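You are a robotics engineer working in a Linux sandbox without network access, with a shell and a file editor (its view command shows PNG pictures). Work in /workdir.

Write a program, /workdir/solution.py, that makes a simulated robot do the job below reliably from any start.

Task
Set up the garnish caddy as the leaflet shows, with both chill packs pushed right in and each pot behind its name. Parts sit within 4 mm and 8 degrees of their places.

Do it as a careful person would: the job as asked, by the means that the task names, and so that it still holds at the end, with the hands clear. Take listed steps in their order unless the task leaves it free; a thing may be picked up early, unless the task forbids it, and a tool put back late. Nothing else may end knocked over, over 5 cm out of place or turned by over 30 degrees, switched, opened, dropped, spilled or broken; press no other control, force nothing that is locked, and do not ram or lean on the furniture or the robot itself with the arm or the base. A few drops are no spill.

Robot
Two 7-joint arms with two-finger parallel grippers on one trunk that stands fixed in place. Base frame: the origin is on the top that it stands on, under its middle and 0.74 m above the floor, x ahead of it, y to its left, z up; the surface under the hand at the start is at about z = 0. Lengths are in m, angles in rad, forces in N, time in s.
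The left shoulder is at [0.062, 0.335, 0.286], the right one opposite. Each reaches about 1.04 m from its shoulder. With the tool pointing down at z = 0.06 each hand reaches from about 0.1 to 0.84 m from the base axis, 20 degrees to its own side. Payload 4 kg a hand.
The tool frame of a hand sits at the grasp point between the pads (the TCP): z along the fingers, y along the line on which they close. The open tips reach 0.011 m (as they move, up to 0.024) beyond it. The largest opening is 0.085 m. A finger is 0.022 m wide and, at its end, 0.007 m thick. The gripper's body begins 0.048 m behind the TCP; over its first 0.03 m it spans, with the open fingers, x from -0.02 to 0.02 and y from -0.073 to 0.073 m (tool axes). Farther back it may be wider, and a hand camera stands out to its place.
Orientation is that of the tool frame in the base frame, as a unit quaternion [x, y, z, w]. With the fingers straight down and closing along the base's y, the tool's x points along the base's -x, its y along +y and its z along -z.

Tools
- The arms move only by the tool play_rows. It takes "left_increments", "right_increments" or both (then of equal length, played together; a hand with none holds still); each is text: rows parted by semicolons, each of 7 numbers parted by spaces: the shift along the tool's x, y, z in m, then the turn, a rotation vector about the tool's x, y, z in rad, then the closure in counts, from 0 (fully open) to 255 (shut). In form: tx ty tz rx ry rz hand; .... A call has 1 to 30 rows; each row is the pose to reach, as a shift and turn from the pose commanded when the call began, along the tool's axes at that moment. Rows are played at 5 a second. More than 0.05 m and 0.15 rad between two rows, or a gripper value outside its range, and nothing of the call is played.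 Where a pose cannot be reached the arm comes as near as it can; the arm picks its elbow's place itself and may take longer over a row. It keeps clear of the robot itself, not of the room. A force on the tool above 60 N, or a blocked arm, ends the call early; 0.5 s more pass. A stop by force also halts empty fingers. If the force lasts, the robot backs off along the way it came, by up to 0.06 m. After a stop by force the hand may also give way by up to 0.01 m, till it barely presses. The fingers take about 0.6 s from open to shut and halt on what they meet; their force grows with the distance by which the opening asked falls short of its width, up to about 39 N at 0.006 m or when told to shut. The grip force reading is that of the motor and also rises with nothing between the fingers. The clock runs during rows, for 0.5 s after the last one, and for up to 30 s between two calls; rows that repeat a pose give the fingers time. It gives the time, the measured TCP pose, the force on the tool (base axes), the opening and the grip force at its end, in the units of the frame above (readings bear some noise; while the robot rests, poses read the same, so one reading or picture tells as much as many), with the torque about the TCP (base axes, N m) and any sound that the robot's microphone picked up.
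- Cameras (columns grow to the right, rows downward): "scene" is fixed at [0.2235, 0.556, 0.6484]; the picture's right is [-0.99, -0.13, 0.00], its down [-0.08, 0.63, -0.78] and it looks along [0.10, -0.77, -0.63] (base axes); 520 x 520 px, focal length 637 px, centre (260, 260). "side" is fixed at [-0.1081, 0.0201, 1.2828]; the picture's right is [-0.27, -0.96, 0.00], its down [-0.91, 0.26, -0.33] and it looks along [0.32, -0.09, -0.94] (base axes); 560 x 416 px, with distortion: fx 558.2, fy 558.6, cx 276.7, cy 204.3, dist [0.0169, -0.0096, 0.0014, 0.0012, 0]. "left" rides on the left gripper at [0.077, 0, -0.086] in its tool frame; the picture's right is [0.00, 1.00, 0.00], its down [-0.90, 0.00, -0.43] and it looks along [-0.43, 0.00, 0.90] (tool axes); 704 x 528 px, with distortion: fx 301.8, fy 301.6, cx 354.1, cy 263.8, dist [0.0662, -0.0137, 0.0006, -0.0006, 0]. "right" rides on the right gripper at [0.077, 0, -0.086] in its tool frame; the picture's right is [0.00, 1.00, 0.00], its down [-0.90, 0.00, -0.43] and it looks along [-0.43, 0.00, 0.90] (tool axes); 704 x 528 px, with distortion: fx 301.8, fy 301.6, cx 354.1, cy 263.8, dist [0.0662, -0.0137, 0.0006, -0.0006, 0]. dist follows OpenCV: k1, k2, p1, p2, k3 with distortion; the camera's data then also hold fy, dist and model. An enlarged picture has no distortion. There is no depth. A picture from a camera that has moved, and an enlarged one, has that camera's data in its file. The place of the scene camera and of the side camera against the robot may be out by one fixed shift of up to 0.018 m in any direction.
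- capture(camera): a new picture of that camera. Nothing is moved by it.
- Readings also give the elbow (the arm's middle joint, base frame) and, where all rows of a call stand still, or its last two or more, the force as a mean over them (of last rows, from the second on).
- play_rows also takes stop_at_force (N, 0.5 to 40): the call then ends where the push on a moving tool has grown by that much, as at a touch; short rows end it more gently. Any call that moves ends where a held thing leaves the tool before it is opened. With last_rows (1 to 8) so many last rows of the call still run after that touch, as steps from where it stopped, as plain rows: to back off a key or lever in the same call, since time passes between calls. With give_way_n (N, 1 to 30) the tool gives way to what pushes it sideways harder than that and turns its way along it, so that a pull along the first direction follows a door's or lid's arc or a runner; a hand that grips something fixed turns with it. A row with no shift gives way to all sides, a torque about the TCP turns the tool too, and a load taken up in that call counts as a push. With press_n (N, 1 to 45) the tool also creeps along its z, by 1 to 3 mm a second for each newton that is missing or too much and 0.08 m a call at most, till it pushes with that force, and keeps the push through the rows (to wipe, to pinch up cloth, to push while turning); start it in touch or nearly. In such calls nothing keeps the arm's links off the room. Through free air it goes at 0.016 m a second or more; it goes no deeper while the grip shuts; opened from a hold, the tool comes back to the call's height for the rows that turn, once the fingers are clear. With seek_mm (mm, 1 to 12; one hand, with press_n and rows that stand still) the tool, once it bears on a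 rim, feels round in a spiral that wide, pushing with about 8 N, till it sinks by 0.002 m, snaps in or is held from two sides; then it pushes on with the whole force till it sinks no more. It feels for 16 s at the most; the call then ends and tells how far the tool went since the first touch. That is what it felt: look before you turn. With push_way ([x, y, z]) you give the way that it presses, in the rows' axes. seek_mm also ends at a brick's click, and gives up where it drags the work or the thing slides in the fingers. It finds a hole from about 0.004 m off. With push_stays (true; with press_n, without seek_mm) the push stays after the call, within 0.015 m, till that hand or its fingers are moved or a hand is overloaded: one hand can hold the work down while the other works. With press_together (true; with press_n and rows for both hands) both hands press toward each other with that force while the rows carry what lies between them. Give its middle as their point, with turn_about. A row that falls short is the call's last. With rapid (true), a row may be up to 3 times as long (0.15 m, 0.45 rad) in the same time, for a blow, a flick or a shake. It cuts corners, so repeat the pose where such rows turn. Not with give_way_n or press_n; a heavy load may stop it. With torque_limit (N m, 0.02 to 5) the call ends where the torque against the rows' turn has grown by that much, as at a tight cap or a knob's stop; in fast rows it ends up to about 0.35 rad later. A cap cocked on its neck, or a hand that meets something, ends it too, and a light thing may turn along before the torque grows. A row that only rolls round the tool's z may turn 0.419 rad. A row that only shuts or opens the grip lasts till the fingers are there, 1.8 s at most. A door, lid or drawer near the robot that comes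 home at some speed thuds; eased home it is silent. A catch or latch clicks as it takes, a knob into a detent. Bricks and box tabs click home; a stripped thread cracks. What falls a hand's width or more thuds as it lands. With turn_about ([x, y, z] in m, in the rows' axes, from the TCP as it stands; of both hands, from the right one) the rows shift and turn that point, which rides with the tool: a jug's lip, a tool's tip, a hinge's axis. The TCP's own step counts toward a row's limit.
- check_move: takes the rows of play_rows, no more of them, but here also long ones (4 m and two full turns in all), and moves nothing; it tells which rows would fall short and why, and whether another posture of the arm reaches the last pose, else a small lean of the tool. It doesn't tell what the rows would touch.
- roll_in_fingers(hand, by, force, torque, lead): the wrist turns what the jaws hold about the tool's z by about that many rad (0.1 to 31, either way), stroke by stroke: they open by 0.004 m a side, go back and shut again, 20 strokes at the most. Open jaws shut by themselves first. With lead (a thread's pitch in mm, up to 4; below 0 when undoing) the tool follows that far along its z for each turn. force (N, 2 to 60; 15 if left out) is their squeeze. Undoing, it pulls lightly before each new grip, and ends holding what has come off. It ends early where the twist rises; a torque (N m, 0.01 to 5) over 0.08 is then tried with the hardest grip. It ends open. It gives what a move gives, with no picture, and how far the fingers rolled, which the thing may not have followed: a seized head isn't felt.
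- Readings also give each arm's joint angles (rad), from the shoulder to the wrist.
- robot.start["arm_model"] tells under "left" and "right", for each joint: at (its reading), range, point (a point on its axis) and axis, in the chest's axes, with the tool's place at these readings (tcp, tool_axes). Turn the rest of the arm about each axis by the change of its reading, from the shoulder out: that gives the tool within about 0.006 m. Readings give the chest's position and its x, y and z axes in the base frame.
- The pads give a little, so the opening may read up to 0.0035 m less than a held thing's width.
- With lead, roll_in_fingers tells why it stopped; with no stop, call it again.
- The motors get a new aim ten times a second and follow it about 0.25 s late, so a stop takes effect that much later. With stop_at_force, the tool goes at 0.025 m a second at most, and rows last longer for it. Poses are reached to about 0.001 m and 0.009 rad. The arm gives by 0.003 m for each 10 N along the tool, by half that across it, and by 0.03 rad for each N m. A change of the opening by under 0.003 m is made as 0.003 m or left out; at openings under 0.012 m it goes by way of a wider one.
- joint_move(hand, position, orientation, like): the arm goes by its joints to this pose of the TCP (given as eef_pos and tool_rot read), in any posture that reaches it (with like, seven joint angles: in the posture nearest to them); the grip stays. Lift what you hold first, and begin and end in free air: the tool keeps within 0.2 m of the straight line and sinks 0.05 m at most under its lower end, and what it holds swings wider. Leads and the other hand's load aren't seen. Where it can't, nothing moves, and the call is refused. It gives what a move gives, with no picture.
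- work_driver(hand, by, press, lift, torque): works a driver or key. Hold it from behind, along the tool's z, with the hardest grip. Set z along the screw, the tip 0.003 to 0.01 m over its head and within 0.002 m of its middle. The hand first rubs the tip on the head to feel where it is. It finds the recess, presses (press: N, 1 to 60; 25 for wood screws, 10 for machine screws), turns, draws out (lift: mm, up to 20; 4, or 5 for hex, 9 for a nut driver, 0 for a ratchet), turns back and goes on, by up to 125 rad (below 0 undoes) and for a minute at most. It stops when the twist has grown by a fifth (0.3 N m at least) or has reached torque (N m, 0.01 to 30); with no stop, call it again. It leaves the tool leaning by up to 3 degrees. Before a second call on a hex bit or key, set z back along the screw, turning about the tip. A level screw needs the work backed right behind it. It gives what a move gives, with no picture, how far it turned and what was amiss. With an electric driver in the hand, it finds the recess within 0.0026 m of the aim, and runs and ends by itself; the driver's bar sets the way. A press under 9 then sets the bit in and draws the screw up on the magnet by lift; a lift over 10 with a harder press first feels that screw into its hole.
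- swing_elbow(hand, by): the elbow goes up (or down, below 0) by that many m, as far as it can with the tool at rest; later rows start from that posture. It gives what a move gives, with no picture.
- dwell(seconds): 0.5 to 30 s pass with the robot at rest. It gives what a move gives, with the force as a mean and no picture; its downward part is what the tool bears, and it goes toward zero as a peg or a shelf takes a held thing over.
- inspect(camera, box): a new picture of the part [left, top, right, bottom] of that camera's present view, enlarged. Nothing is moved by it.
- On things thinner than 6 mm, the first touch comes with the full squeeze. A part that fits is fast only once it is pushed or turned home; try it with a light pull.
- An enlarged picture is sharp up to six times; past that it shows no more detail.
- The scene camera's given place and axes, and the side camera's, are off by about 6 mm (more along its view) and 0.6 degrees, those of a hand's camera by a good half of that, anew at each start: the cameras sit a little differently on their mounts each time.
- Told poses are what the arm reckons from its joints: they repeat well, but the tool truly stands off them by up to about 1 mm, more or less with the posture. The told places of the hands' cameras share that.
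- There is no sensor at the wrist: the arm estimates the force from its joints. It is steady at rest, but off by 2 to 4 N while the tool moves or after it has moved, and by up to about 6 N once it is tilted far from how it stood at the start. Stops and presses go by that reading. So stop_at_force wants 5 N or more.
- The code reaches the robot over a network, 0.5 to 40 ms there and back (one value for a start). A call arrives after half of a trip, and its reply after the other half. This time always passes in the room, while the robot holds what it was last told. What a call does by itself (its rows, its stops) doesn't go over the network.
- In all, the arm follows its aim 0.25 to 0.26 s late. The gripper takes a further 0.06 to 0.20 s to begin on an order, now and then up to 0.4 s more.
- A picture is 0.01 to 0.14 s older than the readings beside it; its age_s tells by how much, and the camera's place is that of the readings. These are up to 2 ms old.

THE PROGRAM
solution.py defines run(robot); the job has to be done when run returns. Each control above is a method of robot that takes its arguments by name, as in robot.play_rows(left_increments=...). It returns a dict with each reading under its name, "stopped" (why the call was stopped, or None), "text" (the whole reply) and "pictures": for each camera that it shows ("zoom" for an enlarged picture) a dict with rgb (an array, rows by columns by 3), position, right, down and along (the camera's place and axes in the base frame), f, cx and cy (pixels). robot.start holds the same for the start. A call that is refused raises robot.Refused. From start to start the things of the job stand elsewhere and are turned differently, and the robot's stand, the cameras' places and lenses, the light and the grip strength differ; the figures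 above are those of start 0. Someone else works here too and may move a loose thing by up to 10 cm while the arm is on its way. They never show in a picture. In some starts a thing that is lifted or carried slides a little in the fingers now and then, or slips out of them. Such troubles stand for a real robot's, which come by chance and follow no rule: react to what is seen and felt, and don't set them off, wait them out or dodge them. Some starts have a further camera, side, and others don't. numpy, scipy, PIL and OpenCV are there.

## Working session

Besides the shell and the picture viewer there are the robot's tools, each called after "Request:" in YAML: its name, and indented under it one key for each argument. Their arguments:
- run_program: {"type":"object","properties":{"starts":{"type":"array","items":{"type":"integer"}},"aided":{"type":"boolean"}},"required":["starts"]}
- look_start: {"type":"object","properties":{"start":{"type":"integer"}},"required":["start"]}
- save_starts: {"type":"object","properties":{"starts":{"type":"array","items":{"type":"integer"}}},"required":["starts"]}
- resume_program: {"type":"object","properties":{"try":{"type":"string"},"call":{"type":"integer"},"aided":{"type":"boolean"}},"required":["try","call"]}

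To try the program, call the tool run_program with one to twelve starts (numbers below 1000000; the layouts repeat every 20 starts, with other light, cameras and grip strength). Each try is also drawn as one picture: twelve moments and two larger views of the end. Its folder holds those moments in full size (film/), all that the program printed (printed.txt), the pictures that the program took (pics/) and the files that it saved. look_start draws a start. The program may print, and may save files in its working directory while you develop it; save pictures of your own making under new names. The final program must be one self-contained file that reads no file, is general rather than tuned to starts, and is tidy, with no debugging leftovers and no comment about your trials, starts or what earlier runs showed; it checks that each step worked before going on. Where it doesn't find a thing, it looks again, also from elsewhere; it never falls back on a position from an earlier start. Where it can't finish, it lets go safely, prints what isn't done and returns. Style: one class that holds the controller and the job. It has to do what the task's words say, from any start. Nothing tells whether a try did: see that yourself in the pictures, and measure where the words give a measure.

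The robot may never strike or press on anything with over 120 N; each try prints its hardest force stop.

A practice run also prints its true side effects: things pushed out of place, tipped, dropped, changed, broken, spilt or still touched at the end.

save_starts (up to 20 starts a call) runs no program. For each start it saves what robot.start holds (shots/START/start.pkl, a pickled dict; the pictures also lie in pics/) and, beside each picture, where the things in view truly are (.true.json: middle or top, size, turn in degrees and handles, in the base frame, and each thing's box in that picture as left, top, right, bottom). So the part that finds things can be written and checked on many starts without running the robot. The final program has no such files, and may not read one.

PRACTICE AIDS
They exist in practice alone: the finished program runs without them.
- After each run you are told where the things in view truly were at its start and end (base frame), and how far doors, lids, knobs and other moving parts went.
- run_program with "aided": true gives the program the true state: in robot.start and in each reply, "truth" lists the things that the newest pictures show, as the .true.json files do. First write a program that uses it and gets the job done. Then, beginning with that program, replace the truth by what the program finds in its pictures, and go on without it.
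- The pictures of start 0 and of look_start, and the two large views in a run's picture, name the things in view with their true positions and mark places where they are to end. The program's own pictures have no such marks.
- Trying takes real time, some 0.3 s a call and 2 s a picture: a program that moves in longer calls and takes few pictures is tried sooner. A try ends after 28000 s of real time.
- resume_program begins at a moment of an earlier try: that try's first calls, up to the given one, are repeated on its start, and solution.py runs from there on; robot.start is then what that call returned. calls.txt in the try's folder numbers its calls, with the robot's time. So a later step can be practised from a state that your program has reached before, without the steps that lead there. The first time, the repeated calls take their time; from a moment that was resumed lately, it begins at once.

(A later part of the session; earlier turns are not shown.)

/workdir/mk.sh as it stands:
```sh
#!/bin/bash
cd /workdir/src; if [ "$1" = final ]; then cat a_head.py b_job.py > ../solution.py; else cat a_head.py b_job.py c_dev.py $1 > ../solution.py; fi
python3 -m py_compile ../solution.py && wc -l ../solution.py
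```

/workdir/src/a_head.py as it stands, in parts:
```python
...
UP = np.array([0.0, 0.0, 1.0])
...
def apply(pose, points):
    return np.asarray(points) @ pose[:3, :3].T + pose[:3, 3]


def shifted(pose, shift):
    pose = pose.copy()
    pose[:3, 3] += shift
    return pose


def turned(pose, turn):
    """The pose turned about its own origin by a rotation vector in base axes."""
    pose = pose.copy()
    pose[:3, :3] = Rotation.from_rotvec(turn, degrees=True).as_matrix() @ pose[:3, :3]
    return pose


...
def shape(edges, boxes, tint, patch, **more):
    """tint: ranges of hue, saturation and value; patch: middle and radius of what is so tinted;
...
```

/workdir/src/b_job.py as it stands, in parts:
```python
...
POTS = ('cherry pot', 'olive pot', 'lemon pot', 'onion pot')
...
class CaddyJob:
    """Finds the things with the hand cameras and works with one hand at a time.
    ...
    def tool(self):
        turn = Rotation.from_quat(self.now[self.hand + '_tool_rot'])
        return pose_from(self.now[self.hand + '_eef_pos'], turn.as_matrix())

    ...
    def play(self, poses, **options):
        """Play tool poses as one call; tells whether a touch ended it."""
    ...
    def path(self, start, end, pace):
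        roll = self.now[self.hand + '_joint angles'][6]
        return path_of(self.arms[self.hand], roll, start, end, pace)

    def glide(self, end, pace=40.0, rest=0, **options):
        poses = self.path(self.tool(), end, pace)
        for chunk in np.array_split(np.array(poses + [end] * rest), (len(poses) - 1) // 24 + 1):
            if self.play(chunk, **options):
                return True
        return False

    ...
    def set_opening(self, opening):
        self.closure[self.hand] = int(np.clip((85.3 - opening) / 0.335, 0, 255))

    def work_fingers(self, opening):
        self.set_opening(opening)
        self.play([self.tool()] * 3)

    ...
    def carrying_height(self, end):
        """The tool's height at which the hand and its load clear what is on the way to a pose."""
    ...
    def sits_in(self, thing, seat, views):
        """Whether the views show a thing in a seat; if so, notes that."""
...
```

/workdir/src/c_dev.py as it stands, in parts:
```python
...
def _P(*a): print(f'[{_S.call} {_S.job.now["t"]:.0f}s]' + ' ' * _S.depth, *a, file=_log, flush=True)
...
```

View /workdir/tmp/m.png

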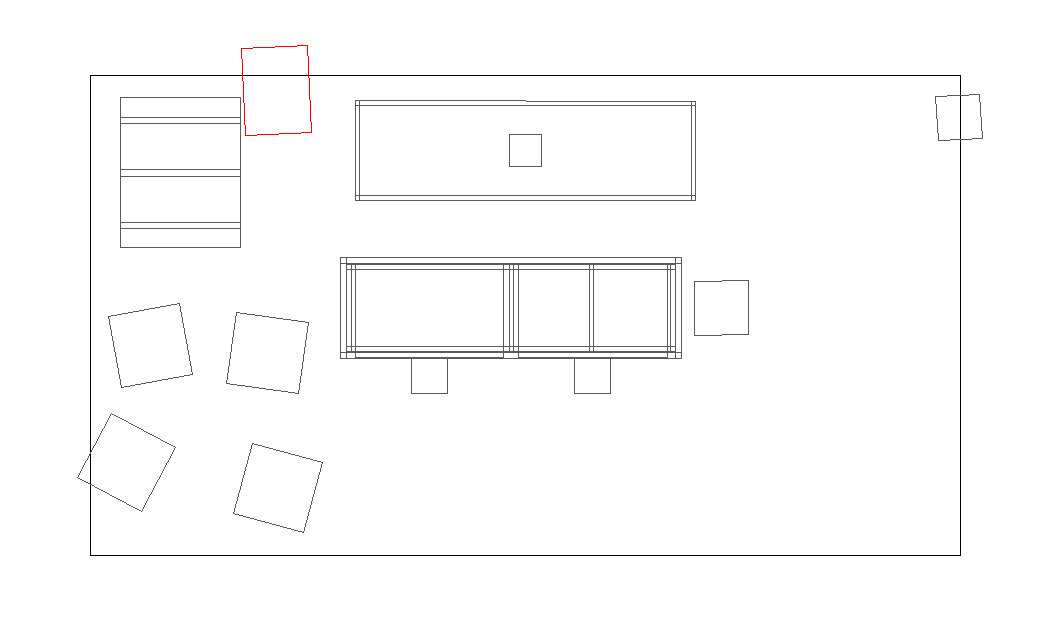

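```bash
cd /workdir && cat > src/d_drop.py <<'EOF'


# ======================= DEV ONLY: let things fall on purpose, then let the job recover
import os, random
_seed = int(''.join(c for c in os.getcwd().split('start')[-1] if c.isdigit()) or 0) if 'start' in os.getcwd() else random.randrange(10 ** 6)
_rng = random.Random(_seed)
_PLANS = [{'divider': 2, 'pot': 1}, {'divider': 1, 'pot': 2}, {'divider': 1, 'pot': 1, 'pick cup': 1}, {'chill pack': 1, 'divider': 1, 'hood': 1, 'pick cup': 1}]
_TILT = {'divider': 15, 'pot': 40, 'pick cup': 40, 'chill pack': 10, 'hood': 5}
_todo = dict(_PLANS[_seed % len(_PLANS)])
_co = CaddyJob.carry_over
def _carry(j, end):
    t = j.held.thing; k = 'pot' if t.kind in POTS else t.kind
    if not _todo.get(k) or t.askew or hasattr(t, 'dropped') or j.tool()[2, 3] > 85: return _co(j, end)
    t.dropped = True; _todo[k] -= 1
    h = max(j.carrying_height(end), end[2, 3] + 10); t0 = j.tool(); top = shifted(t0, UP * (h - t0[2, 3]))
    j.glide(top, 12)
    rows = j.path(top, shifted(end, UP * (h - end[2, 3])), 25)[:_rng.choice([0, 1, 2, 3, 4, 6])] or [top]
    a = _rng.uniform(0, 6.28); lean = _TILT[k] * _rng.uniform(.5, 1)
    last = shifted(turned(rows[-1], lean * np.array([np.cos(a), np.sin(a), 0])), UP * lean * .6)
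    j.play(rows); j.glide(last, 10)
    held, j.held = j.held, None
    P = apply(j.tool() @ held.grip, t.shape.middle)
    j.work_fingers(held.width + 14); j.held = held
    _P('DROP', t.kind, P.round(), 'lean', round(lean))
    j.set_opening(0); j.play([j.tool()] * 3)
CaddyJob.carry_over = _carry
EOF
./mk.sh d_drop.py; rm -rf src_v14; cp -r src src_v14
```

```text
1945 ../solution.py
```

Request:
run_program:
  starts: [24,29,46,31,40,33]
  aided: true

```text
start 24: the program ran to its end; ended at 1126 s after 433 calls; force stops 0; side effects: none; picture: runs/015_start24/film.png
truly, at the start (base frame, m): chill pack middle [0.225, -0.332, 0.02], turned -94.0 degrees; chill pack middle [0.343, -0.334, 0.02], turned -86.0 degrees; divider middle [0.365, 0.125, 0.039], turned 0.0 degrees; divider middle [0.4, 0.125, 0.039], turned 0.0 degrees; divider middle [0.435, 0.125, 0.039], turned 0.0 degrees; cherry pot middle [0.285, 0.145, 0.037], turned -80.0 degrees; olive pot middle [0.19, 0.06, 0.037], turned -105.0 degrees; lemon pot middle [0.193, 0.145, 0.037], turned -85.0 degrees; onion pot middle [0.28, 0.067, 0.037], turned -98.0 degrees; clear hood middle [0.417, -0.085, 0.042], turned -88.0 degrees; pick cup middle [0.179, -0.102, 0.046], turned 72.0 degrees; divider block middle [0.4, 0.125, 0.022], turned -90.0 degrees; caddy leaflet middle [0.575, -0.105, 0.133], turned -90.0 degrees; garnish caddy middle [0.31, -0.118, 0.04], turned -90.0 degrees; grey prep board middle [0.305, -0.105, 0.006], turned -90.0 degrees
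truly, at the end (base frame, m): chill pack middle [0.296, -0.041, 0.026], turned -90.0 degrees; chill pack middle [0.296, -0.149, 0.026], turned -90.0 degrees; divider middle [0.306, -0.018, 0.06], turned -44.0 degrees; divider middle [0.4, 0.125, 0.039], turned 0.0 degrees; divider middle [0.435, 0.125, 0.039], turned 0.0 degrees; cherry pot middle [0.285, 0.145, 0.037], turned -80.0 degrees; olive pot middle [0.19, 0.06, 0.037], turned -105.0 degrees; lemon pot middle [0.193, 0.145, 0.037], turned -85.0 degrees; onion pot middle [0.196, -0.227, 0.037], turned -90.0 degrees; clear hood middle [0.417, -0.085, 0.042], turned -88.0 degrees; pick cup middle [0.417, -0.245, 0.046], turned 63.0 degrees; divider block middle [0.4, 0.125, 0.022], turned -90.0 degrees
Not done: divider, divider, divider, cherry pot, olive pot, lemon pot, onion pot, pick cup, hood (there is no room to take the divider).

start 29: the program ran to its end; ended at 1867 s after 882 calls; force stops 0; side effects: none; picture: runs/015_start29/film.png
truly, at the start (base frame, m): chill pack middle [0.275, -0.282, 0.02], turned -94.0 degrees; chill pack middle [0.393, -0.284, 0.02], turned -86.0 degrees; divider middle [0.415, 0.175, 0.039], turned 0.0 degrees; divider middle [0.45, 0.175, 0.039], turned 0.0 degrees; divider middle [0.485, 0.175, 0.039], turned 0.0 degrees; cherry pot middle [0.335, 0.195, 0.037], turned -80.0 degrees; olive pot middle [0.24, 0.11, 0.037], turned -105.0 degrees; lemon pot middle [0.259, 0.21, 0.037], turned -68.0 degrees; onion pot middle [0.33, 0.117, 0.037], turned -98.0 degrees; clear hood middle [0.467, -0.035, 0.042], turned -88.0 degrees; pick cup middle [0.274, -0.095, 0.046], turned 84.0 degrees; garnish caddy middle [0.36, -0.068, 0.04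], turned -90.0 degrees; divider block middle [0.45, 0.175, 0.022], turned -90.0 degrees; grey prep board middle [0.355, -0.055, 0.006], turned -90.0 degrees; caddy leaflet middle [0.625, -0.055, 0.133], turned -90.0 degrees
truly, at the end (base frame, m): chill pack middle [0.346, -0.1, 0.026], turned -90.0 degrees; chill pack middle [0.346, 0.009, 0.026], turned -90.0 degrees; divider middle [0.361, -0.099, 0.062], turned -90.0 degrees; divider middle [0.36, -0.045, 0.062], turned -90.0 degrees; divider middle [0.361, 0.009, 0.062], turned -90.0 degrees; cherry pot middle [0.361, 0.035, 0.065], turned 0.0 degrees; olive pot middle [0.359, -0.019, 0.065], turned 180.0 degrees; lemon pot middle [0.36, -0.073, 0.065], turned -180.0 degrees; onion pot middle [0.36, -0.126, 0.065], turned -90.0 degrees; clear hood middle [0.361, -0.045, 0.092], turned -90.0 degrees; pick cup middle [0.361, -0.185, 0.052], turned 117.0 degrees; divider block middle [0.45, 0.176, 0.022], turned -91.0 degrees
solution.py:1567: UserWarning: Gimbal lock detected. Setting third angle to zero since it is not possible to uniquely determine all angles.
  if way := self.way_out(other, other.pose):
The garnish caddy is set up.

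start 46: the program ran to its end; ended at 800 s after 318 calls; force stops 0; side effects: none; picture: runs/015_start46/film.png
truly, at the start (base frame, m): chill pack middle [0.275, -0.282, 0.02], turned -94.0 degrees; chill pack middle [0.393, -0.284, 0.02], turned -86.0 degrees; divider middle [0.415, 0.175, 0.039], turned 0.0 degrees; divider middle [0.45, 0.175, 0.039], turned 0.0 degrees; divider middle [0.485, 0.175, 0.039], turned 0.0 degrees; cherry pot middle [0.335, 0.195, 0.037], turned -80.0 degrees; olive pot middle [0.24, 0.11, 0.037], turned -105.0 degrees; lemon pot middle [0.243, 0.195, 0.037], turned -85.0 degrees; onion pot middle [0.33, 0.117, 0.037], turned -98.0 degrees; clear hood middle [0.467, -0.035, 0.042], turned -88.0 degrees; pick cup middle [0.298, -0.103, 0.046], turned 0.0 degrees; divider block middle [0.45, 0.175, 0.022], turned -90.0 degrees; garnish caddy middle [0.36, -0.068, 0.04], turned -90.0 degrees; grey prep board middle [0.355, -0.055, 0.006], turned -90.0 degrees; caddy leaflet middle [0.625, -0.055, 0.133], turned -90.0 degrees
truly, at the end (base frame, m): chill pack middle [0.346, -0.1, 0.026], turned -90.0 degrees; chill pack middle [0.346, 0.01, 0.026], turned -90.0 degrees; divider middle [0.426, 0.168, 0.034], turned 179.0 degrees; divider middle [0.45, 0.175, 0.039], turned 0.0 degrees; divider middle [0.485, 0.175, 0.039], turned 0.0 degrees; cherry pot middle [0.335, 0.195, 0.037], turned -80.0 degrees; olive pot middle [0.24, 0.11, 0.037], turned -105.0 degrees; lemon pot middle [0.243, 0.195, 0.037], turned -85.0 degrees; onion pot middle [0.33, 0.117, 0.037], turned -98.0 degrees; clear hood middle [0.467, -0.035, 0.042], turned -88.0 degrees; pick cup middle [0.467, -0.209, 0.046], turned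 -10.0 degrees; divider block middle [0.45, 0.175, 0.022], turned -90.0 degrees
Not done: divider, divider, divider, cherry pot, olive pot, lemon pot, onion pot, pick cup, hood (there is no room to take the divider).

start 31: the program ran to its end; ended at 5438 s after 1347 calls; force stops 0; side effects: none; picture: runs/015_start31/film.png
truly, at the start (base frame, m): chill pack middle [0.275, -0.282, 0.02], turned -94.0 degrees; chill pack middle [0.412, -0.303, 0.02], turned 97.0 degrees; divider middle [0.415, 0.175, 0.039], turned 0.0 degrees; divider middle [0.45, 0.175, 0.039], turned 0.0 degrees; divider middle [0.485, 0.175, 0.039], turned 0.0 degrees; cherry pot middle [0.335, 0.195, 0.037], turned -80.0 degrees; olive pot middle [0.229, 0.098, 0.037], turned 125.0 degrees; lemon pot middle [0.243, 0.195, 0.037], turned -85.0 degrees; onion pot middle [0.33, 0.117, 0.037], turned -98.0 degrees; clear hood middle [0.467, -0.035, 0.042], turned -88.0 degrees; pick cup middle [0.249, -0.131, 0.046], turned -177.0 degrees; garnish caddy middle [0.36, -0.068, 0.04], turned -90.0 degrees; caddy leaflet middle [0.625, -0.055, 0.133], turned -90.0 degrees; grey prep board middle [0.355, -0.055, 0.006], turned -90.0 degrees; divider block middle [0.45, 0.175, 0.022], turned -90.0 degrees
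truly, at the end (base frame, m): chill pack middle [0.264, -0.283, 0.02], turned -100.0 degrees; chill pack middle [0.412, -0.303, 0.02], turned 97.0 degrees; divider middle [0.415, 0.175, 0.039], turned 0.0 degrees; divider middle [0.45, 0.175, 0.039], turned 0.0 degrees; divider middle [0.485, 0.175, 0.039], turned 0.0 degrees; cherry pot middle [0.335, 0.195, 0.037], turned -80.0 degrees; olive pot middle [0.229, 0.098, 0.037], turned 125.0 degrees; lemon pot middle [0.243, 0.195, 0.037], turned -85.0 degrees; onion pot middle [0.33, 0.117, 0.037], turned -98.0 degrees; clear hood middle [0.467, -0.035, 0.042], turned -88.0 degrees; pick cup middle [0.486, -0.194, 0.046], turned 173.0 degrees; divider block middle [0.45, 0.175, 0.022], turned -90.0 degrees
Not done: chill pack, chill pack, divider, divider, divider, cherry pot, olive pot, lemon pot, onion pot, pick cup, hood (the chill pack is not to be seen).

start 40: the program ran to its end; ended at 2030 s after 937 calls; force stops 0; side effects: none; picture: runs/015_start40/film.png
truly, at the start (base frame, m): chill pack middle [0.275, -0.332, 0.02], turned -94.0 degrees; chill pack middle [0.393, -0.334, 0.02], turned -86.0 degrees; divider middle [0.415, 0.125, 0.039], turned 0.0 degrees; divider middle [0.45, 0.125, 0.039], turned 0.0 degrees; divider middle [0.485, 0.125, 0.039], turned 0.0 degrees; cherry pot middle [0.335, 0.145, 0.037], turned -80.0 degrees; olive pot middle [0.257, 0.042, 0.037], turned -56.0 degrees; lemon pot middle [0.243, 0.145, 0.037], turned -85.0 degrees; onion pot middle [0.33, 0.067, 0.037], turned -98.0 degrees; clear hood middle [0.467, -0.085, 0.042], turned -88.0 degrees; pick cup middle [0.25, -0.161, 0.046], turned 166.0 degrees; caddy leaflet middle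 [0.625, -0.105, 0.133], turned -90.0 degrees; garnish caddy middle [0.36, -0.118, 0.04], turned -90.0 degrees; divider block middle [0.45, 0.125, 0.022], turned -90.0 degrees; grey prep board middle [0.355, -0.105, 0.006], turned -90.0 degrees
truly, at the end (base frame, m): chill pack middle [0.346, -0.149, 0.026], turned -90.0 degrees; chill pack middle [0.346, -0.04, 0.026], turned -90.0 degrees; divider middle [0.361, -0.149, 0.062], turned 90.0 degrees; divider middle [0.36, -0.095, 0.062], turned -90.0 degrees; divider middle [0.36, -0.041, 0.062], turned -90.0 degrees; cherry pot middle [0.36, -0.015, 0.065], turned 180.0 degrees; olive pot middle [0.36, -0.069, 0.065], turned 0.0 degrees; lemon pot middle [0.36, -0.123, 0.065], turned -90.0 degrees; onion pot middle [0.36, -0.176, 0.065], turned -90.0 degrees; clear hood middle [0.36, -0.095, 0.092], turned -90.0 degrees; pick cup middle [0.36, -0.235, 0.052], turned 163.0 degrees; divider block middle [0.45, 0.125, 0.022], turned -90.0 degrees
solution.py:1567: UserWarning: Gimbal lock detected. Setting third angle to zero since it is not possible to uniquely determine all angles.
  if way := self.way_out(other, other.pose):
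The garnish caddy is set up.

start 33: the program ran to its end; ended at 1268 s after 549 calls; force stops 0; side effects: none; picture: runs/015_start33/film.png
truly, at the start (base frame, m): chill pack middle [0.275, -0.282, 0.02], turned -94.0 degrees; chill pack middle [0.401, -0.316, 0.02], turned -4.0 degrees; divider middle [0.415, 0.175, 0.039], turned 0.0 degrees; divider middle [0.45, 0.175, 0.039], turned 0.0 degrees; divider middle [0.485, 0.175, 0.039], turned 0.0 degrees; cherry pot middle [0.351, 0.204, 0.037], turned 15.0 degrees; olive pot middle [0.24, 0.11, 0.037], turned -105.0 degrees; lemon pot middle [0.247, 0.214, 0.037], turned 143.0 degrees; onion pot middle [0.33, 0.117, 0.037], turned -98.0 degrees; clear hood middle [0.467, -0.035, 0.042], turned -88.0 degrees; pick cup middle [0.23, -0.165, 0.046], turned -122.0 degrees; divider block middle [0.45, 0.175, 0.022], turned -90.0 degrees; garnish caddy middle [0.36, -0.068, 0.04], turned -90.0 degrees; caddy leaflet middle [0.625, -0.055, 0.133], turned -90.0 degrees; grey prep board middle [0.355, -0.055, 0.006], turned -90.0 degrees
truly, at the end (base frame, m): chill pack middle [0.346, -0.1, 0.026], turned -90.0 degrees; chill pack middle [0.346, 0.009, 0.026], turned -90.0 degrees; divider middle [0.267, -0.282, 0.014], turned 76.0 degrees; divider middle [0.45, 0.175, 0.039], turned 0.0 degrees; divider middle [0.485, 0.175, 0.039], turned 0.0 degrees; cherry pot middle [0.351, 0.204, 0.037], turned 15.0 degrees; olive pot middle [0.24, 0.11, 0.037], turned -105.0 degrees; lemon pot middle [0.247, 0.214, 0.037], turned 143.0 degrees; onion pot middle [0.244, -0.037, 0.037], turned -60.0 degrees; clear hood middle [0.467, -0.035, 0.042], turned -88.0 degrees; pick cup middle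 [0.445, -0.218, 0.046], turned -133.0 degrees; divider block middle [0.45, 0.175, 0.022], turned -90.0 degrees
solution.py:1567: UserWarning: Gimbal lock detected. Setting third angle to zero since it is not possible to uniquely determine all angles.
  if way := self.way_out(other, other.pose):
Not done: divider, divider, divider, cherry pot, olive pot, lemon pot, onion pot, pick cup, hood (the fingers did not close on the divider).
```

```bash
cd /workdir; cat > tmp/lg.sh <<'EOF'
# the recovery parts of a log
d=$1; awk '/DROP|!!/{p=1} /sits_in.*True/{if(p)print; p=0} p||/way_out|note_rest|END|ELBOW|REFUSED/' $d/log.txt | grep -vE "> (free_hand|views_round|hunt|make_room|survey|fill|move_out|put_down)|touch, short \[[^,]*, [^,]*, -?[0-3]\.[0-9]\]|check_caddy" | sed -e 's/  */ /g' -e 's/RuntimeError//' -e 's/np.float64//g' | cut -c1-${W:-230} | head -${N:-50}
EOF
for s in 29 40; do echo "=== $s"; N=60 bash tmp/lg.sh runs/015_start$s; done
```

```text
=== 29
[23 61s] way_out pick cup cpu 3.9 ('left', 'w', 29.3, 'lean 0', 'tool', array([ 273.8 , -95.19, 39.81, 180. , 0. , -180. ]), 'grip', array([ 0. , 0. , 27.81, -180. , 0. , -180. ]), 'goal', array([ 428.61, -190.3 , 12. , -0.15, 0. 
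[37 86s] !! put_down ('the pick cup cannot be set down as it is held')
[37 86s] > put_away left
[42 94s] check_grip pick cup [0.25, 0.25, 0.25, 0.33, 0.32, 0.38, 0.33] true-est [-4.2 0.5 -8. ] tilt 106
[65 159s] fallen_pose 5 views [ 413.69 -218.33 25.9 -31.63 18.6 -90.47] cpu 1.5
[65 159s] note_rest pick cup [ 413.69 -218.33 27.19 -31.63 18.6 -90.47] tilt 90 askew None true-est [-0.4 0.3 0.1] tilt 90
[65 159s] way_out pick cup cpu 1.6 ('left', 'w', 29.3, 'lean 31', 'tool', array([ 429.86, -193.36, 39. , 60.61, 30.38, -175.82]), 'grip', array([-19.64, -0. , 25.28, 82.37, -12.95, 120.87]), 'goal', array([ 488.34, -290.46, 12. , 
[76 188s] shut_on pick cup w 29.3
[81 198s] check_grip pick cup [0.47, 0.45, 0.45, 0.45, 0.45, 0.62, 0.55] true-est [ 1.2 -0.2 -0.4] tilt 0
[102 251s] fallen_pose 4 views [ 488.01 -289.58 13.74 -9.28 0.44 -0.26] cpu 1.0
[102 251s] note_rest pick cup [ 488.29 -289.47 12. -9.28 0. 0. ] tilt 0 upright None true-est [ 0.7 -0.5 0. ] tilt 0
[104 257s] > pick left chill pack
[116 281s] < pick left grip [ 34.88 -0.13 24.98 89.84 -0.02 -179.54] sup 0.89/1.00 true-est [ 0.2 -0.6 -0.5] tilt 0 w 23.9
[120 285s] check_grip chill pack [0.91, 0.92] true-est [-0.1 -0.4 -0.5] tilt 0
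[125 295s] > pick left chill pack
[135 307s] < pick left grip [ 34.13 0.23 25.49 90.36 0. -179.88] sup 0.88/1.00 true-est [ 0.9 0.1 -0.4] tilt 0 w 23.9
[139 310s] check_grip chill pack [0.87, 0.87] true-est [ 0.7 -0.5 -0.1] tilt 1
[150 326s] sits_in chill pack True [ 0.63 0.19 -0.4 -0.04 0.02 0.26] sup 1.00/0.20
[232 469s] DROP divider [396. 95. 115.] lean 12
[233 470s] !! fill ('the divider slipped out of the fingers')
[253 516s] fallen_pose 5 views [ 362.83 113. 12.9 -173.02 -87.53 -20.69] cpu 8.6
[253 516s] note_rest divider [ 362.83 113. 13.74 -173.02 -87.53 -20.69] tilt 88 askew None true-est [ 0.8 1.2 -0.6] tilt 90
[253 516s] way_out divider cpu 3.3 None
[253 516s] way_out onion pot cpu 2.7 ('right', 'w', 48, 'lean 0', 'tool', array([330. , 116.23, 38.67, -98.8 , -0. , 180. ]), 'grip', array([ 0. , 0. , 26.52, -180. , 0. , -180. ]), 'goal', array([ 248.67, -169.82, 12. , 119.85, 0
[264 560s] shut_on onion pot w 47.9
[268 565s] check_grip onion pot [0.99, 0.99] true-est [-0.1 0.3 -0.3] tilt 0
[290 613s] fallen_pose 5 views [ 247.7 -169.85 13.25 119.58 -0.69 0.08] cpu 0.2
[290 613s] note_rest onion pot [ 247.88 -170.09 12. 119.58 0. 0. ] tilt 0 upright None true-est [0.1 0.1 0. ] tilt 0
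[290 613s] way_out divider cpu 3.3 ('right', 'w', 44, 'lean 2', 'tool', array([383.33, 107.72, 34.99, 76.31, -0.87, 177.69]), 'grip', array([ -0.04, -22. , 20.38, 90. , 90. , 0. ]), 'goal', array([223.99, -49.75, 13.3 , 179.85, -9
[301 636s] !! move_out ('the fingers did not close on the divider')
[321 688s] fallen_pose 5 views [ 426.09 100.08 13.81 -100.97 -89.72 88.91] cpu 8.3
[321 688s] note_rest divider [ 426.09 100.08 13.44 -100.97 -89.72 88.91] tilt 90 askew None true-est [0.4 1.3 0.6] tilt 90
[321 688s] way_out divider cpu 5.3 ('right', 'w', 44, 'lean 0', 'tool', array([ 404.56, 104.6 , 33.71, -102.06, 0.28, 179.99]), 'grip', array([ 0.01, -22. , 20.27, 90. , 90. , 0. ]), 'goal', array([254.09, -9.83, 13.3 , -0.15, -90
[330 729s] shut_on divider w 44.1
[334 734s] check_grip divider [0.92, 1.0] true-est [-0.2 -0.6 -0.7] tilt 90
[357 788s] fallen_pose 5 views [211.18 -10.88 14.44 99.42 -88.84 80.31] cpu 0.2
[357 788s] note_rest divider [211.18 -10.88 13.88 99.42 -88.84 80.31] tilt 90 askew None true-est [-0.2 1. 0. ] tilt 90
[357 788s] way_out divider cpu 4.7 ('left', 'w', 58, 'lean 30', 'tool', array([237.69, -10.59, 34.75, -0.93, 29.8 , 178.68]), 'grip', array([ -12.63, -0. , 31.29, -180. , 60. , -180. ]), 'goal', array([ 229.04, -29.77, 12. , -150.
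[369 823s] shut_on divider w 57.8
[370 825s] REFUSED joint_move it found no way there; nothing moved
[374 832s] check_grip divider SLID [-0.7 -0.4 -2. 0.5 -0.2 0.2] [0.83, 0.99] true-est [ 0.9 -0.4 -1. ] tilt 180
[397 888s] fallen_pose 5 views [ 232.15 -28.48 13.43 -174.67 -87.23 24.87] cpu 6.9
[397 888s] note_rest divider [ 232.15 -28.48 13.89 -174.67 -87.23 24.87] tilt 87 askew None true-est [-0.1 0.4 -0.9] tilt 90
[397 888s] way_out divider cpu 0.9 ('left', 'w', 58, 'lean 33', 'tool', array([ 250.84, -17.12, 34.74, -149.08, 32.51, -178.62]), 'grip', array([ 29.65, 0. , 5.83, 180. , 60. , -0. ]), 'goal', array([ 229.04, -29.77, 56. , -150.15
[408 915s] shut_on divider w 57.8
[409 918s] REFUSED joint_move it found no way there; nothing moved
[414 931s] check_grip divider SLID [-0.6 0.2 1.7 0.5 -2.4 -0.4] [0.69, 0.98, 0.98, 0.98, 0.98, 0.99, 0.99] true-est [ 1.7 0.4 -1.3] tilt 3
[437 984s] fallen_pose 5 views [228.6 -29.63 12.02 28.91 -0.11 0.63] cpu 5.9
[437 984s] note_rest divider [228.68 -29.86 12. 28.91 0. 0. ] tilt 0 upright None true-est [ 0.3 -0.1 0. ] tilt 0
[440 1001s] > pick left divider
[452 1021s] < pick left grip [ -0.71 0.12 47.86 -89.99 -0.06 -179.9 ] sup 1.00/1.00 true-est [ 0.4 -0.1 0. ] tilt 0 w 2.7
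[456 1026s] check_grip divider [1.0, 1.0] true-est [ 0.4 -0.6 -0.2] tilt 0
[465 1037s] sits_in divider True [ 0.13 1.23 -0.4 179.98 -0.02 -1.26] sup 0.98/1.00
[536 1148s] !! fill ('the cherry pot slipped out of the fingers')
[556 1212s] fallen_pose 5 views [333.68 196.36 13.06 9.42 0.8 0.47] cpu 4.9
[556 1212s] note_rest cherry pot [334.06 196.21 12. 9.42 0. 0. ] tilt 0 upright None true-est [-0.1 -0.2 0. ] tilt 0
[559 1224s] > pick left cherry pot
[570 1240s] < pick left grip [ -0.41 -0.04 53.15 -179.91 0.01 -179.88] sup 0.82/1.00 true-est [ 1.2 0.2 -0.1] tilt 0 w 47.9
[574 1245s] check_grip cherry pot [0.99, 1.0] true-est [0.7 0.7 0.1] tilt 0
[580 1256s] sits_in cherry pot True [ 0.36 0.51 -0.05 179.93 0.44 -0.02] sup 0.91/0.62
=== 40
[23 60s] way_out pick cup cpu 3.8 ('left', 'w', 29.3, 'lean 0', 'tool', array([ 249.51, -161.69, 39.81, -169.94, 0. , -180. ]), 'grip', array([ 0. , 0. , 27.81, 180. , 0. , 180. ]), 'goal', array([ 423.66, -245.51, 12. , 0.12, 0. 
[59 160s] note_rest pick cup [ 423.88 -246.54 12. 7.4 0. 0. ] tilt 0 upright None true-est [0.1 0.5 0. ] tilt 0
[104 221s] way_out olive pot cpu 2.1 ('left', 'w', 48, 'lean 0', 'tool', array([ 257.05, 42.06, 38.49, -146.02, 0. , 180. ]), 'grip', array([ -0. , -0. , 26.52, 180. , 0. , 180. ]), 'goal', array([ 243.62, -225.89, 12. , 30.12, 0.
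[140 312s] note_rest olive pot [ 242.51 -227.27 12. 29.95 0. 0. ] tilt 0 upright None true-est [0.5 0.3 0. ] tilt 0
[222 450s] DROP divider [405. 57. 115.] lean 11
[223 451s] !! fill ('the divider slipped out of the fingers')
[242 494s] fallen_pose 5 views [414.29 47.23 19.36 -88.23 -66.46 42.09] cpu 6.0
[242 494s] note_rest divider [414.29 47.23 20.96 -88.23 -66.46 42.09] tilt 73 askew None true-est [-0.1 0.3 -2.5] tilt 76
[242 494s] way_out divider cpu 3.2 ('right', 'w', 44, 'lean 17', 'tool', array([ 419.22, 72.49, 50.49, 45.97, -1.22, -162.75]), 'grip', array([-22.22, 22. , 23.61, 180. , 75. , -90. ]), 'goal', array([248.08, 34.12, 13.3 , 0.12, -
[253 523s] shut_on divider w 43.2
[257 528s] check_grip divider [0.71, 0.82, 0.82, 0.82, 0.82, 0.79, 0.78] true-est [-1.2 -0.3 1.8] tilt 94
[280 585s] fallen_pose 5 views [203.04 32.86 13.06 174.99 -85.41 4.92] cpu 0.2
[280 585s] note_rest divider [203.04 32.86 13.5 174.99 -85.41 4.92] tilt 85 askew None true-est [ 0. 0.2 -1.3] tilt 90
[280 585s] way_out divider cpu 0.5 ('right', 'w', 58, 'lean 25', 'tool', array([228.86, 32.95, 34.2 , -0.29, 25.42, 179.56]), 'grip', array([ -14.44, 0. , 29.79, -180. , 60. , -180. ]), 'goal', array([223.08, 34.07, 12. , 150.12, 
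[290 602s] shut_on divider w 57.6
[291 605s] REFUSED joint_move it found no way there; nothing moved
[295 611s] check_grip divider SLID [-0.3 0.4 -2.4 0.2 -4.8 0.1] [0.7, 0.72, 0.77, 0.79, 0.55, 0.98, 0.98] true-est [ 1.4 -0.3 -1.2] tilt 175
[318 667s] fallen_pose 5 views [222.46 33.95 12.62 149.89 -0.22 0.08] cpu 9.0
[318 667s] note_rest divider [222.55 33.93 12. 149.89 0. 0. ] tilt 0 upright None true-est [0.4 0.1 0. ] tilt 180
[321 694s] > pick right divider
[333 715s] < pick right grip [ 0.97 0.14 47.02 -89.96 0.1 179.94] sup 0.98/1.00 true-est [ 0.3 -0.3 0.1] tilt 180 w 2.9
[337 720s] check_grip divider [0.96, 0.96] true-est [-0.1 -0.5 0.3] tilt 180
[346 731s] sits_in divider True [ 0.06 1.22 -0.59 -179.51 -0.04 -1.23] sup 0.98/1.00
[361 750s] DROP divider [437. 106. 120.] lean 15
[362 752s] !! fill ('the divider slipped out of the fingers')
[382 801s] fallen_pose 5 views [ 432.43 102.94 33.27 -131.54 -89.55 -53.79] cpu 9.0
[382 801s] note_rest divider [ 432.43 102.94 33.27 -131.54 -89.55 -53.79] tilt 90 askew None true-est [0.7 0.1 0.6] tilt 90
[382 801s] way_out divider cpu 1.7 None
[382 801s] !! make_room ('there is no room to take the divider')
[401 867s] fallen_pose 5 views [432.45 102.97 33.01 170.11 -88.6 4.43] cpu 0.5
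[401 867s] note_rest divider [432.45 102.97 33.01 170.11 -88.6 4.43] tilt 89 askew None true-est [0.7 0.1 0.5] tilt 90
[401 867s] way_out divider cpu 1.8 None
[401 867s] !! make_room ('there is no room to take the divider')
[420 923s] fallen_pose 5 views [476.62 98.78 33.21 14.42 -88.77 -19.79] cpu 0.4
[420 923s] note_rest divider [476.62 98.78 33.21 14.42 -88.77 -19.79] tilt 89 askew None true-est [0.3 0.2 0.3] tilt 90
[420 923s] way_out divider cpu 3.7 ('right', 'w', 44, 'lean 15', 'tool', array([ 452.49, 73.48, 50.9 , 84.33, -14.58, -178.81]), 'grip', array([22.22, 22. , 23.61, -0. , 75. , 90. ]), 'goal', array([ 221.7 , -98.43, 13.3 , -149.88
[431 948s] shut_on divider w 43.9
[433 949s] ELBOW right [2.0, 0.698, 1.19, 2.119, -0.52, 0.894, -1.569] [-0.0459, -0.076, 0.604]
[435 954s] check_grip divider SLID [-4. 0.3 0.6 4.6 0. 0. ] [0.6, 0.98, 0.97, 0.97, 0.97, 0.97, 0.97] true-est [ 0.5 -0.5 -2.3] tilt 90
[436 954s] ELBOW right [2.039, 0.75, 1.183, 2.073, -0.461, 0.935, -1.662] [-0.0632, -0.066, 0.589]
[440 962s] ELBOW right [2.056, 0.586, 1.164, 2.005, -0.255, 1.04, -1.826] [-0.0429, -0.115, 0.633]
[441 964s] ELBOW right [2.11, 0.52, 1.225, 1.944, -0.183, 1.15, -1.859] [-0.0421, -0.141, 0.6479]
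[458 1005s] fallen_pose 5 views [ 222.2 -98.01 13.74 -152.56 -84.88 2.81] cpu 6.9
[458 1005s] note_rest divider [ 222.2 -98.01 13.42 -152.56 -84.88 2.81] tilt 85 askew None true-est [-0.1 -0. -1.4] tilt 90
[458 1005s] way_out divider cpu 0.5 ('right', 'w', 58, 'lean 25', 'tool', array([244.39, -84.97, 34.1 , 30.12, 24.88, 179.72]), 'grip', array([ -14.65, 0. , 29.58, -180. , 60. , -180. ]), 'goal', array([ 243.37, -105.89, 12. , 120
[466 1033s] shut_on divider w 57.6
[471 1046s] check_grip divider SLID [-0.3 0.7 -1.9 0.2 -5.4 0.1] [0.65, 0.75, 0.75, 0.55, 0.54, 0.98, 0.98] true-est [ 0.9 -0.1 -1.2] tilt 175
[493 1094s] fallen_pose 5 views [ 243.21 -105.52 12.05 120.2 -0.2 0.06] cpu 6.5
[493 1094s] note_rest divider [ 243.27 -105.58 12. 120.2 0. 0. ] tilt 0 upright None true-est [0.7 0.6 0. ] tilt 180
[495 1106s] > pick right divider
[507 1126s] < pick right grip [ 0.98 0.21 48.1 -89.96 0. 180. ] sup 0.98/1.00 true-est [0.6 0.5 0.1] tilt 180 w 2.9
[511 1130s] check_grip divider [0.96, 0.93] true-est [ 0.4 -0.5 -0.1] tilt 180
[520 1142s] sits_in divider True [ -0.51 0.86 -0.47 179.93 0.05 -1.26] sup 1.00/1.00
[568 1226s] DROP cherry pot [329. 86. 153.] lean 35
[569 1228s] !! fill ('the cherry pot slipped out of the fingers')
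[587 1273s] fallen_pose 5 views [ 274.56 99.59 35.71 -107.93 -89.71 116.54] cpu 4.9
[605 1329s] fallen_pose 5 views [274.7 99.57 35. -30.76 -88.98 39.27] cpu 0.2
[605 1329s] note_rest cherry pot [274.7 99.57 36.27 -30.76 -88.98 39.27] tilt 89 askew None true-est [ 1. 0.1 -0.6] tilt 90
[605 1329s] way_out cherry pot cpu 11.3 ('right', 'w', 50, 'lean 1', 'tool', array([250.11, 95.78, 45.29, -81.49, 0.65, 179.21]), 'grip', array([ -0. , -25. , 8.68, 90. , 90. , 0. ]), 'goal', array([264.95, -73.34, 36. , 30.12, -9
[616 1370s] shut_on cherry pot w 49.9
```

```bash
cd /workdir && sed -i 's/ -e .s\/np.float64\/\/g./ -e "s\/array(\/\/g" -e "s\/, \/ \/g"/' tmp/lg.sh; echo "=== 40"; N=200 bash tmp/lg.sh runs/015_start40 | tail -n +61 | cut -c1-200; echo "=== 29";  N=200 bash tmp/lg.sh runs/015_start29 | tail -n +61 | cut -c1-200; sed -n '/way_out pick cup/,/put_away/p' runs/015_start29/log.txt | head -12 | cut -c1-200
```

```text
=== 40
[620 1374s] check_grip cherry pot [0.92 0.99] true-est [-0.6 -0.9 0.8] tilt 91
[642 1425s] fallen_pose 5 views [264.77 -73.31 35.44 0.46 -88.94 29.95] cpu 0.1
[642 1425s] note_rest cherry pot [264.77 -73.31 36.22 0.46 -88.94 29.95] tilt 89 askew None true-est [ 0.8 -0. -0.6] tilt 90
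[642 1425s] way_out cherry pot cpu 3.1 ('left' 'w' 48 'lean 29' 'tool' [ 244.09 -85.47 37.85 -149.89 29.08 179.39]) 'grip' [ -20.17 0.  13.08 -180.  60.  -180. ]) 'goal' [ 243.33 -85.89 12.  -149.88 0
[654 1456s] shut_on cherry pot w 48.4
[655 1458s] REFUSED joint_move it found no way there; nothing moved
[657 1463s] CALL stopped in row 19 (left hand): the held thing left the tool; the commanded pose is now the ['heard: thud'] F [-0.3 0.8 1.2] at [0.2428 -0.0868 0.2049]
[657 1468s] !! put_down ('the cherry pot slipped out of the fingers')
[675 1520s] fallen_pose 5 views [ 58.63 -67.95 48.4 -134.79 -0.4 178.72] cpu 5.7
[691 1570s] fallen_pose 4 views [ 57.87 -68.25 48.62 -134.76 0.02 178.83] cpu 5.0
[691 1570s] note_rest cherry pot [ 57.87 -68.25 50.49 -134.76 0.02 178.83] tilt 179 askew None true-est [ 0.5 -0.1 -0.5] tilt 180
[691 1570s] way_out cherry pot cpu 14.2 ('left' 'w' 48 'lean 31' 'tool' [ 66.21 -76.51 25.29 -44.75 31.17 -179.98]) 'grip' [-23.1  -0.  -15.48 90.  0.  30. ]) 'goal' [221.7  -98.43 36.  -59.88 0.  -90
[702 1609s] shut_on cherry pot w 48.0
[707 1621s] check_grip cherry pot SLID [-0.5 1.7 0.5 -0. 0. 1.1] [0.57 0.84 0.84 0.84 0.84 0.84 0.84] true-est [1.3 0.4 0.1] tilt 89
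[730 1683s] fallen_pose 5 views [222.88 -97.67 36.08 -60.07 0.6 -90.61] cpu 0.2
[730 1683s] note_rest cherry pot [222.88 -97.67 36.78 -60.07 0.6 -90.61] tilt 91 askew None true-est [-0.5 0.2 -0.5] tilt 90
[730 1683s] way_out cherry pot cpu 3.6 ('left' 'w' 48 'lean 31' 'tool' [ 249.55 -82.51 52.75 30.29 30.6  -179.31]) 'grip' [-18.28 0.  29.37 90.  0.  120. ]) 'goal' [243.33 -85.89 12.  -59.88 0.  0. ])
[741 1710s] shut_on cherry pot w 48.0
[746 1721s] check_grip cherry pot [0.73 0.79 0.79 0.79 0.79 0.8 0.79] true-est [ 0.1 -0.1 0.7] tilt 1
[769 1783s] fallen_pose 5 views [244.59 -85.14 12.61 -61.26 0.33 -0.25] cpu 0.1
[769 1783s] note_rest cherry pot [244.75 -85.21 12. -61.26 0. 0. ] tilt 0 upright None true-est [0.2 0.2 0. ] tilt 0
[771 1787s] > pick left cherry pot
[782 1801s] < pick left grip [ -0.14 -0.19 53.63 -89.91 0.05 179.75] sup 0.99/1.00 true-est [ 0.2 0.4 -0. ] tilt 0 w 48.0
[786 1806s] check_grip cherry pot [1.0 1.0] true-est [ 0.3 -0.1 0.2] tilt 0
[796 1820s] sits_in cherry pot True [ 0.36 -0.38 -0.25 89.52 0.08 -0.45] sup 0.91/0.62
[806 1838s] !! pick ('the olive pot is not between the fingers')
[810 1844s] upd olive pot [ 250.48 -314.61 11.97 41.26] was [ 243.16 -226.91 12.03 30.49]
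[810 1844s] > pick left olive pot
[822 1863s] < pick left grip [ 0.02 -0.12 52.62 -179.98 -0.11 -179.96] sup 0.71/1.00 true-est [ 0.6 -0.2 -0.1] tilt 0 w 48.0
[826 1869s] check_grip olive pot [0.98 0.97] true-est [0.1 0.7 0.4] tilt 0
[835 1882s] sits_in olive pot True [ 1.04 0.05 -0.2 -179.64 0.5 0. ] sup 0.94/0.60
[935 2030s] END real 3036 cpu 389
=== 29
[597 1282s] DROP olive pot [287. 42. 157.] lean 30
[598 1283s] !! fill ('the olive pot slipped out of the fingers')
[617 1339s] fallen_pose 5 views [268.82 46.23 35.47 -17.98 -89.26 24.67] cpu 3.5
[617 1339s] note_rest olive pot [268.82 46.23 36.13 -17.98 -89.26 24.67] tilt 89 askew None true-est [ 0. -0.3 -0.4] tilt 90
[617 1339s] way_out olive pot cpu 7.0 ('left' 'w' 48 'lean 1' 'tool' [ 244.04 43.31 39.94 -173.31 -0.67 179.69]) 'grip' [-25.  -0.  3.52 0.  90.  0. ]) 'goal' [261.92 111.8  36.  59.85 -90.  0. ]) 'ro
[627 1364s] shut_on olive pot w 47.9
[631 1368s] check_grip olive pot [0.8 0.84] true-est [0.3 0.2 1.1] tilt 90
[654 1433s] fallen_pose 5 views [262.08 111.9 36.14 -32.34 -88.9 92.39] cpu 0.2
[654 1433s] note_rest olive pot [262.08 111.9 36.49 -32.34 -88.9 92.39] tilt 90 askew None true-est [ 0.4 0.8 -0.5] tilt 90
[654 1433s] way_out olive pot cpu 3.3 ('left' 'w' 48 'lean 30' 'tool' [ 250.11 91.08 37.72 -120.58 30.04 178.73]) 'grip' [-20.17 0.  13.08 180.  60.  180. ]) 'goal' [ 249.36 90.18 12.  -120.15 0.  0. 
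[665 1456s] shut_on olive pot w 48.6
[666 1459s] REFUSED joint_move it found no way there; nothing moved
[671 1471s] check_grip olive pot [0.82 0.86] true-est [ 0.3 -0. 0.4] tilt 0
[694 1536s] fallen_pose 5 views [ 249.39 90.94 12.62 -118.72 -0.11 -0.59] cpu 0.1
[694 1536s] note_rest olive pot [ 249.64 90.86 12. -118.72 0. 0. ] tilt 0 upright None true-est [0.4 0.1 0. ] tilt 0
[696 1540s] > pick left olive pot
[707 1556s] < pick left grip [ 0.63 -0.05 52.69 0.12 0.1 179.94] sup 0.90/1.00 true-est [ 1. 0. -0.3] tilt 0 w 47.9
[711 1561s] check_grip olive pot [0.95 0.95] true-est [ 0.4 0. -0.5] tilt 0
[720 1574s] sits_in olive pot True [ 1.03 -0.31 0.02 -0.43 -0.41 0.01] sup 0.92/0.62
[736 1604s] !! fill ('the lemon pot slipped out of the fingers')
[755 1650s] fallen_pose 5 views [290.76 122.8 12.87 77.44 -0.08 0.88] cpu 3.9
[755 1650s] note_rest lemon pot [291.13 122.68 12. 77.44 0. 0. ] tilt 0 upright None true-est [-0.1 1.3 0. ] tilt 0
[757 1658s] > pick right lemon pot
[769 1683s] < pick right grip [ 0.76 -0.17 52.9 -90.04 -0.1 179.87] sup 0.85/1.00 true-est [ 0.2 -0.2 0. ] tilt 0 w 47.9
[773 1689s] check_grip lemon pot [0.98 0.99] true-est [-0.2 -0.1 0.3] tilt 0
[782 1702s] sits_in lemon pot True [ 0.96 0.2 0.08 89.92 0.17 -0.47] sup 0.92/0.62
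[879 1867s] END real 2804 cpu 346
[23 61s]   way_out pick cup cpu 3.9 ('left', 'w', 29.3, 'lean 0', 'tool', array([ 273.8 ,  -95.19,   39.81,  180.  ,    0.  , -180.  ]), 'grip', array([   0.  ,    0.  ,   27.81, -180.  ,    0.  , -18
[23 61s]   > move_out left pick cup
[33 82s]    shut_on pick cup w 29.6
[33 82s]    > put_down left
[37 86s]     check_grip pick cup SLID [  4.2   0.1 -34.4   0.1 -29.8  -0.1] [0.04, 0.15, 0.37, 0.58, 0.52, 0.56, 0.62] true-est [-3.4 -0.3 -8.1] tilt 76
[37 86s]     !!  put_down RuntimeError('the pick cup cannot be set down as it is held')
[37 86s] > free_hand left
[37 86s]  > put_away left
[65 159s]  way_out pick cup cpu 1.6 ('left', 'w', 29.3, 'lean 31', 'tool', array([ 429.86, -193.36,   39.  ,   60.61,   30.38, -175.82]), 'grip', array([-19.64,  -0.  ,  25.28,  82.37, -12.95, 120.87]
[65 159s]  > move_out left pick cup
[76 188s]   shut_on pick cup w 29.3
[76 188s]   > put_down left
```

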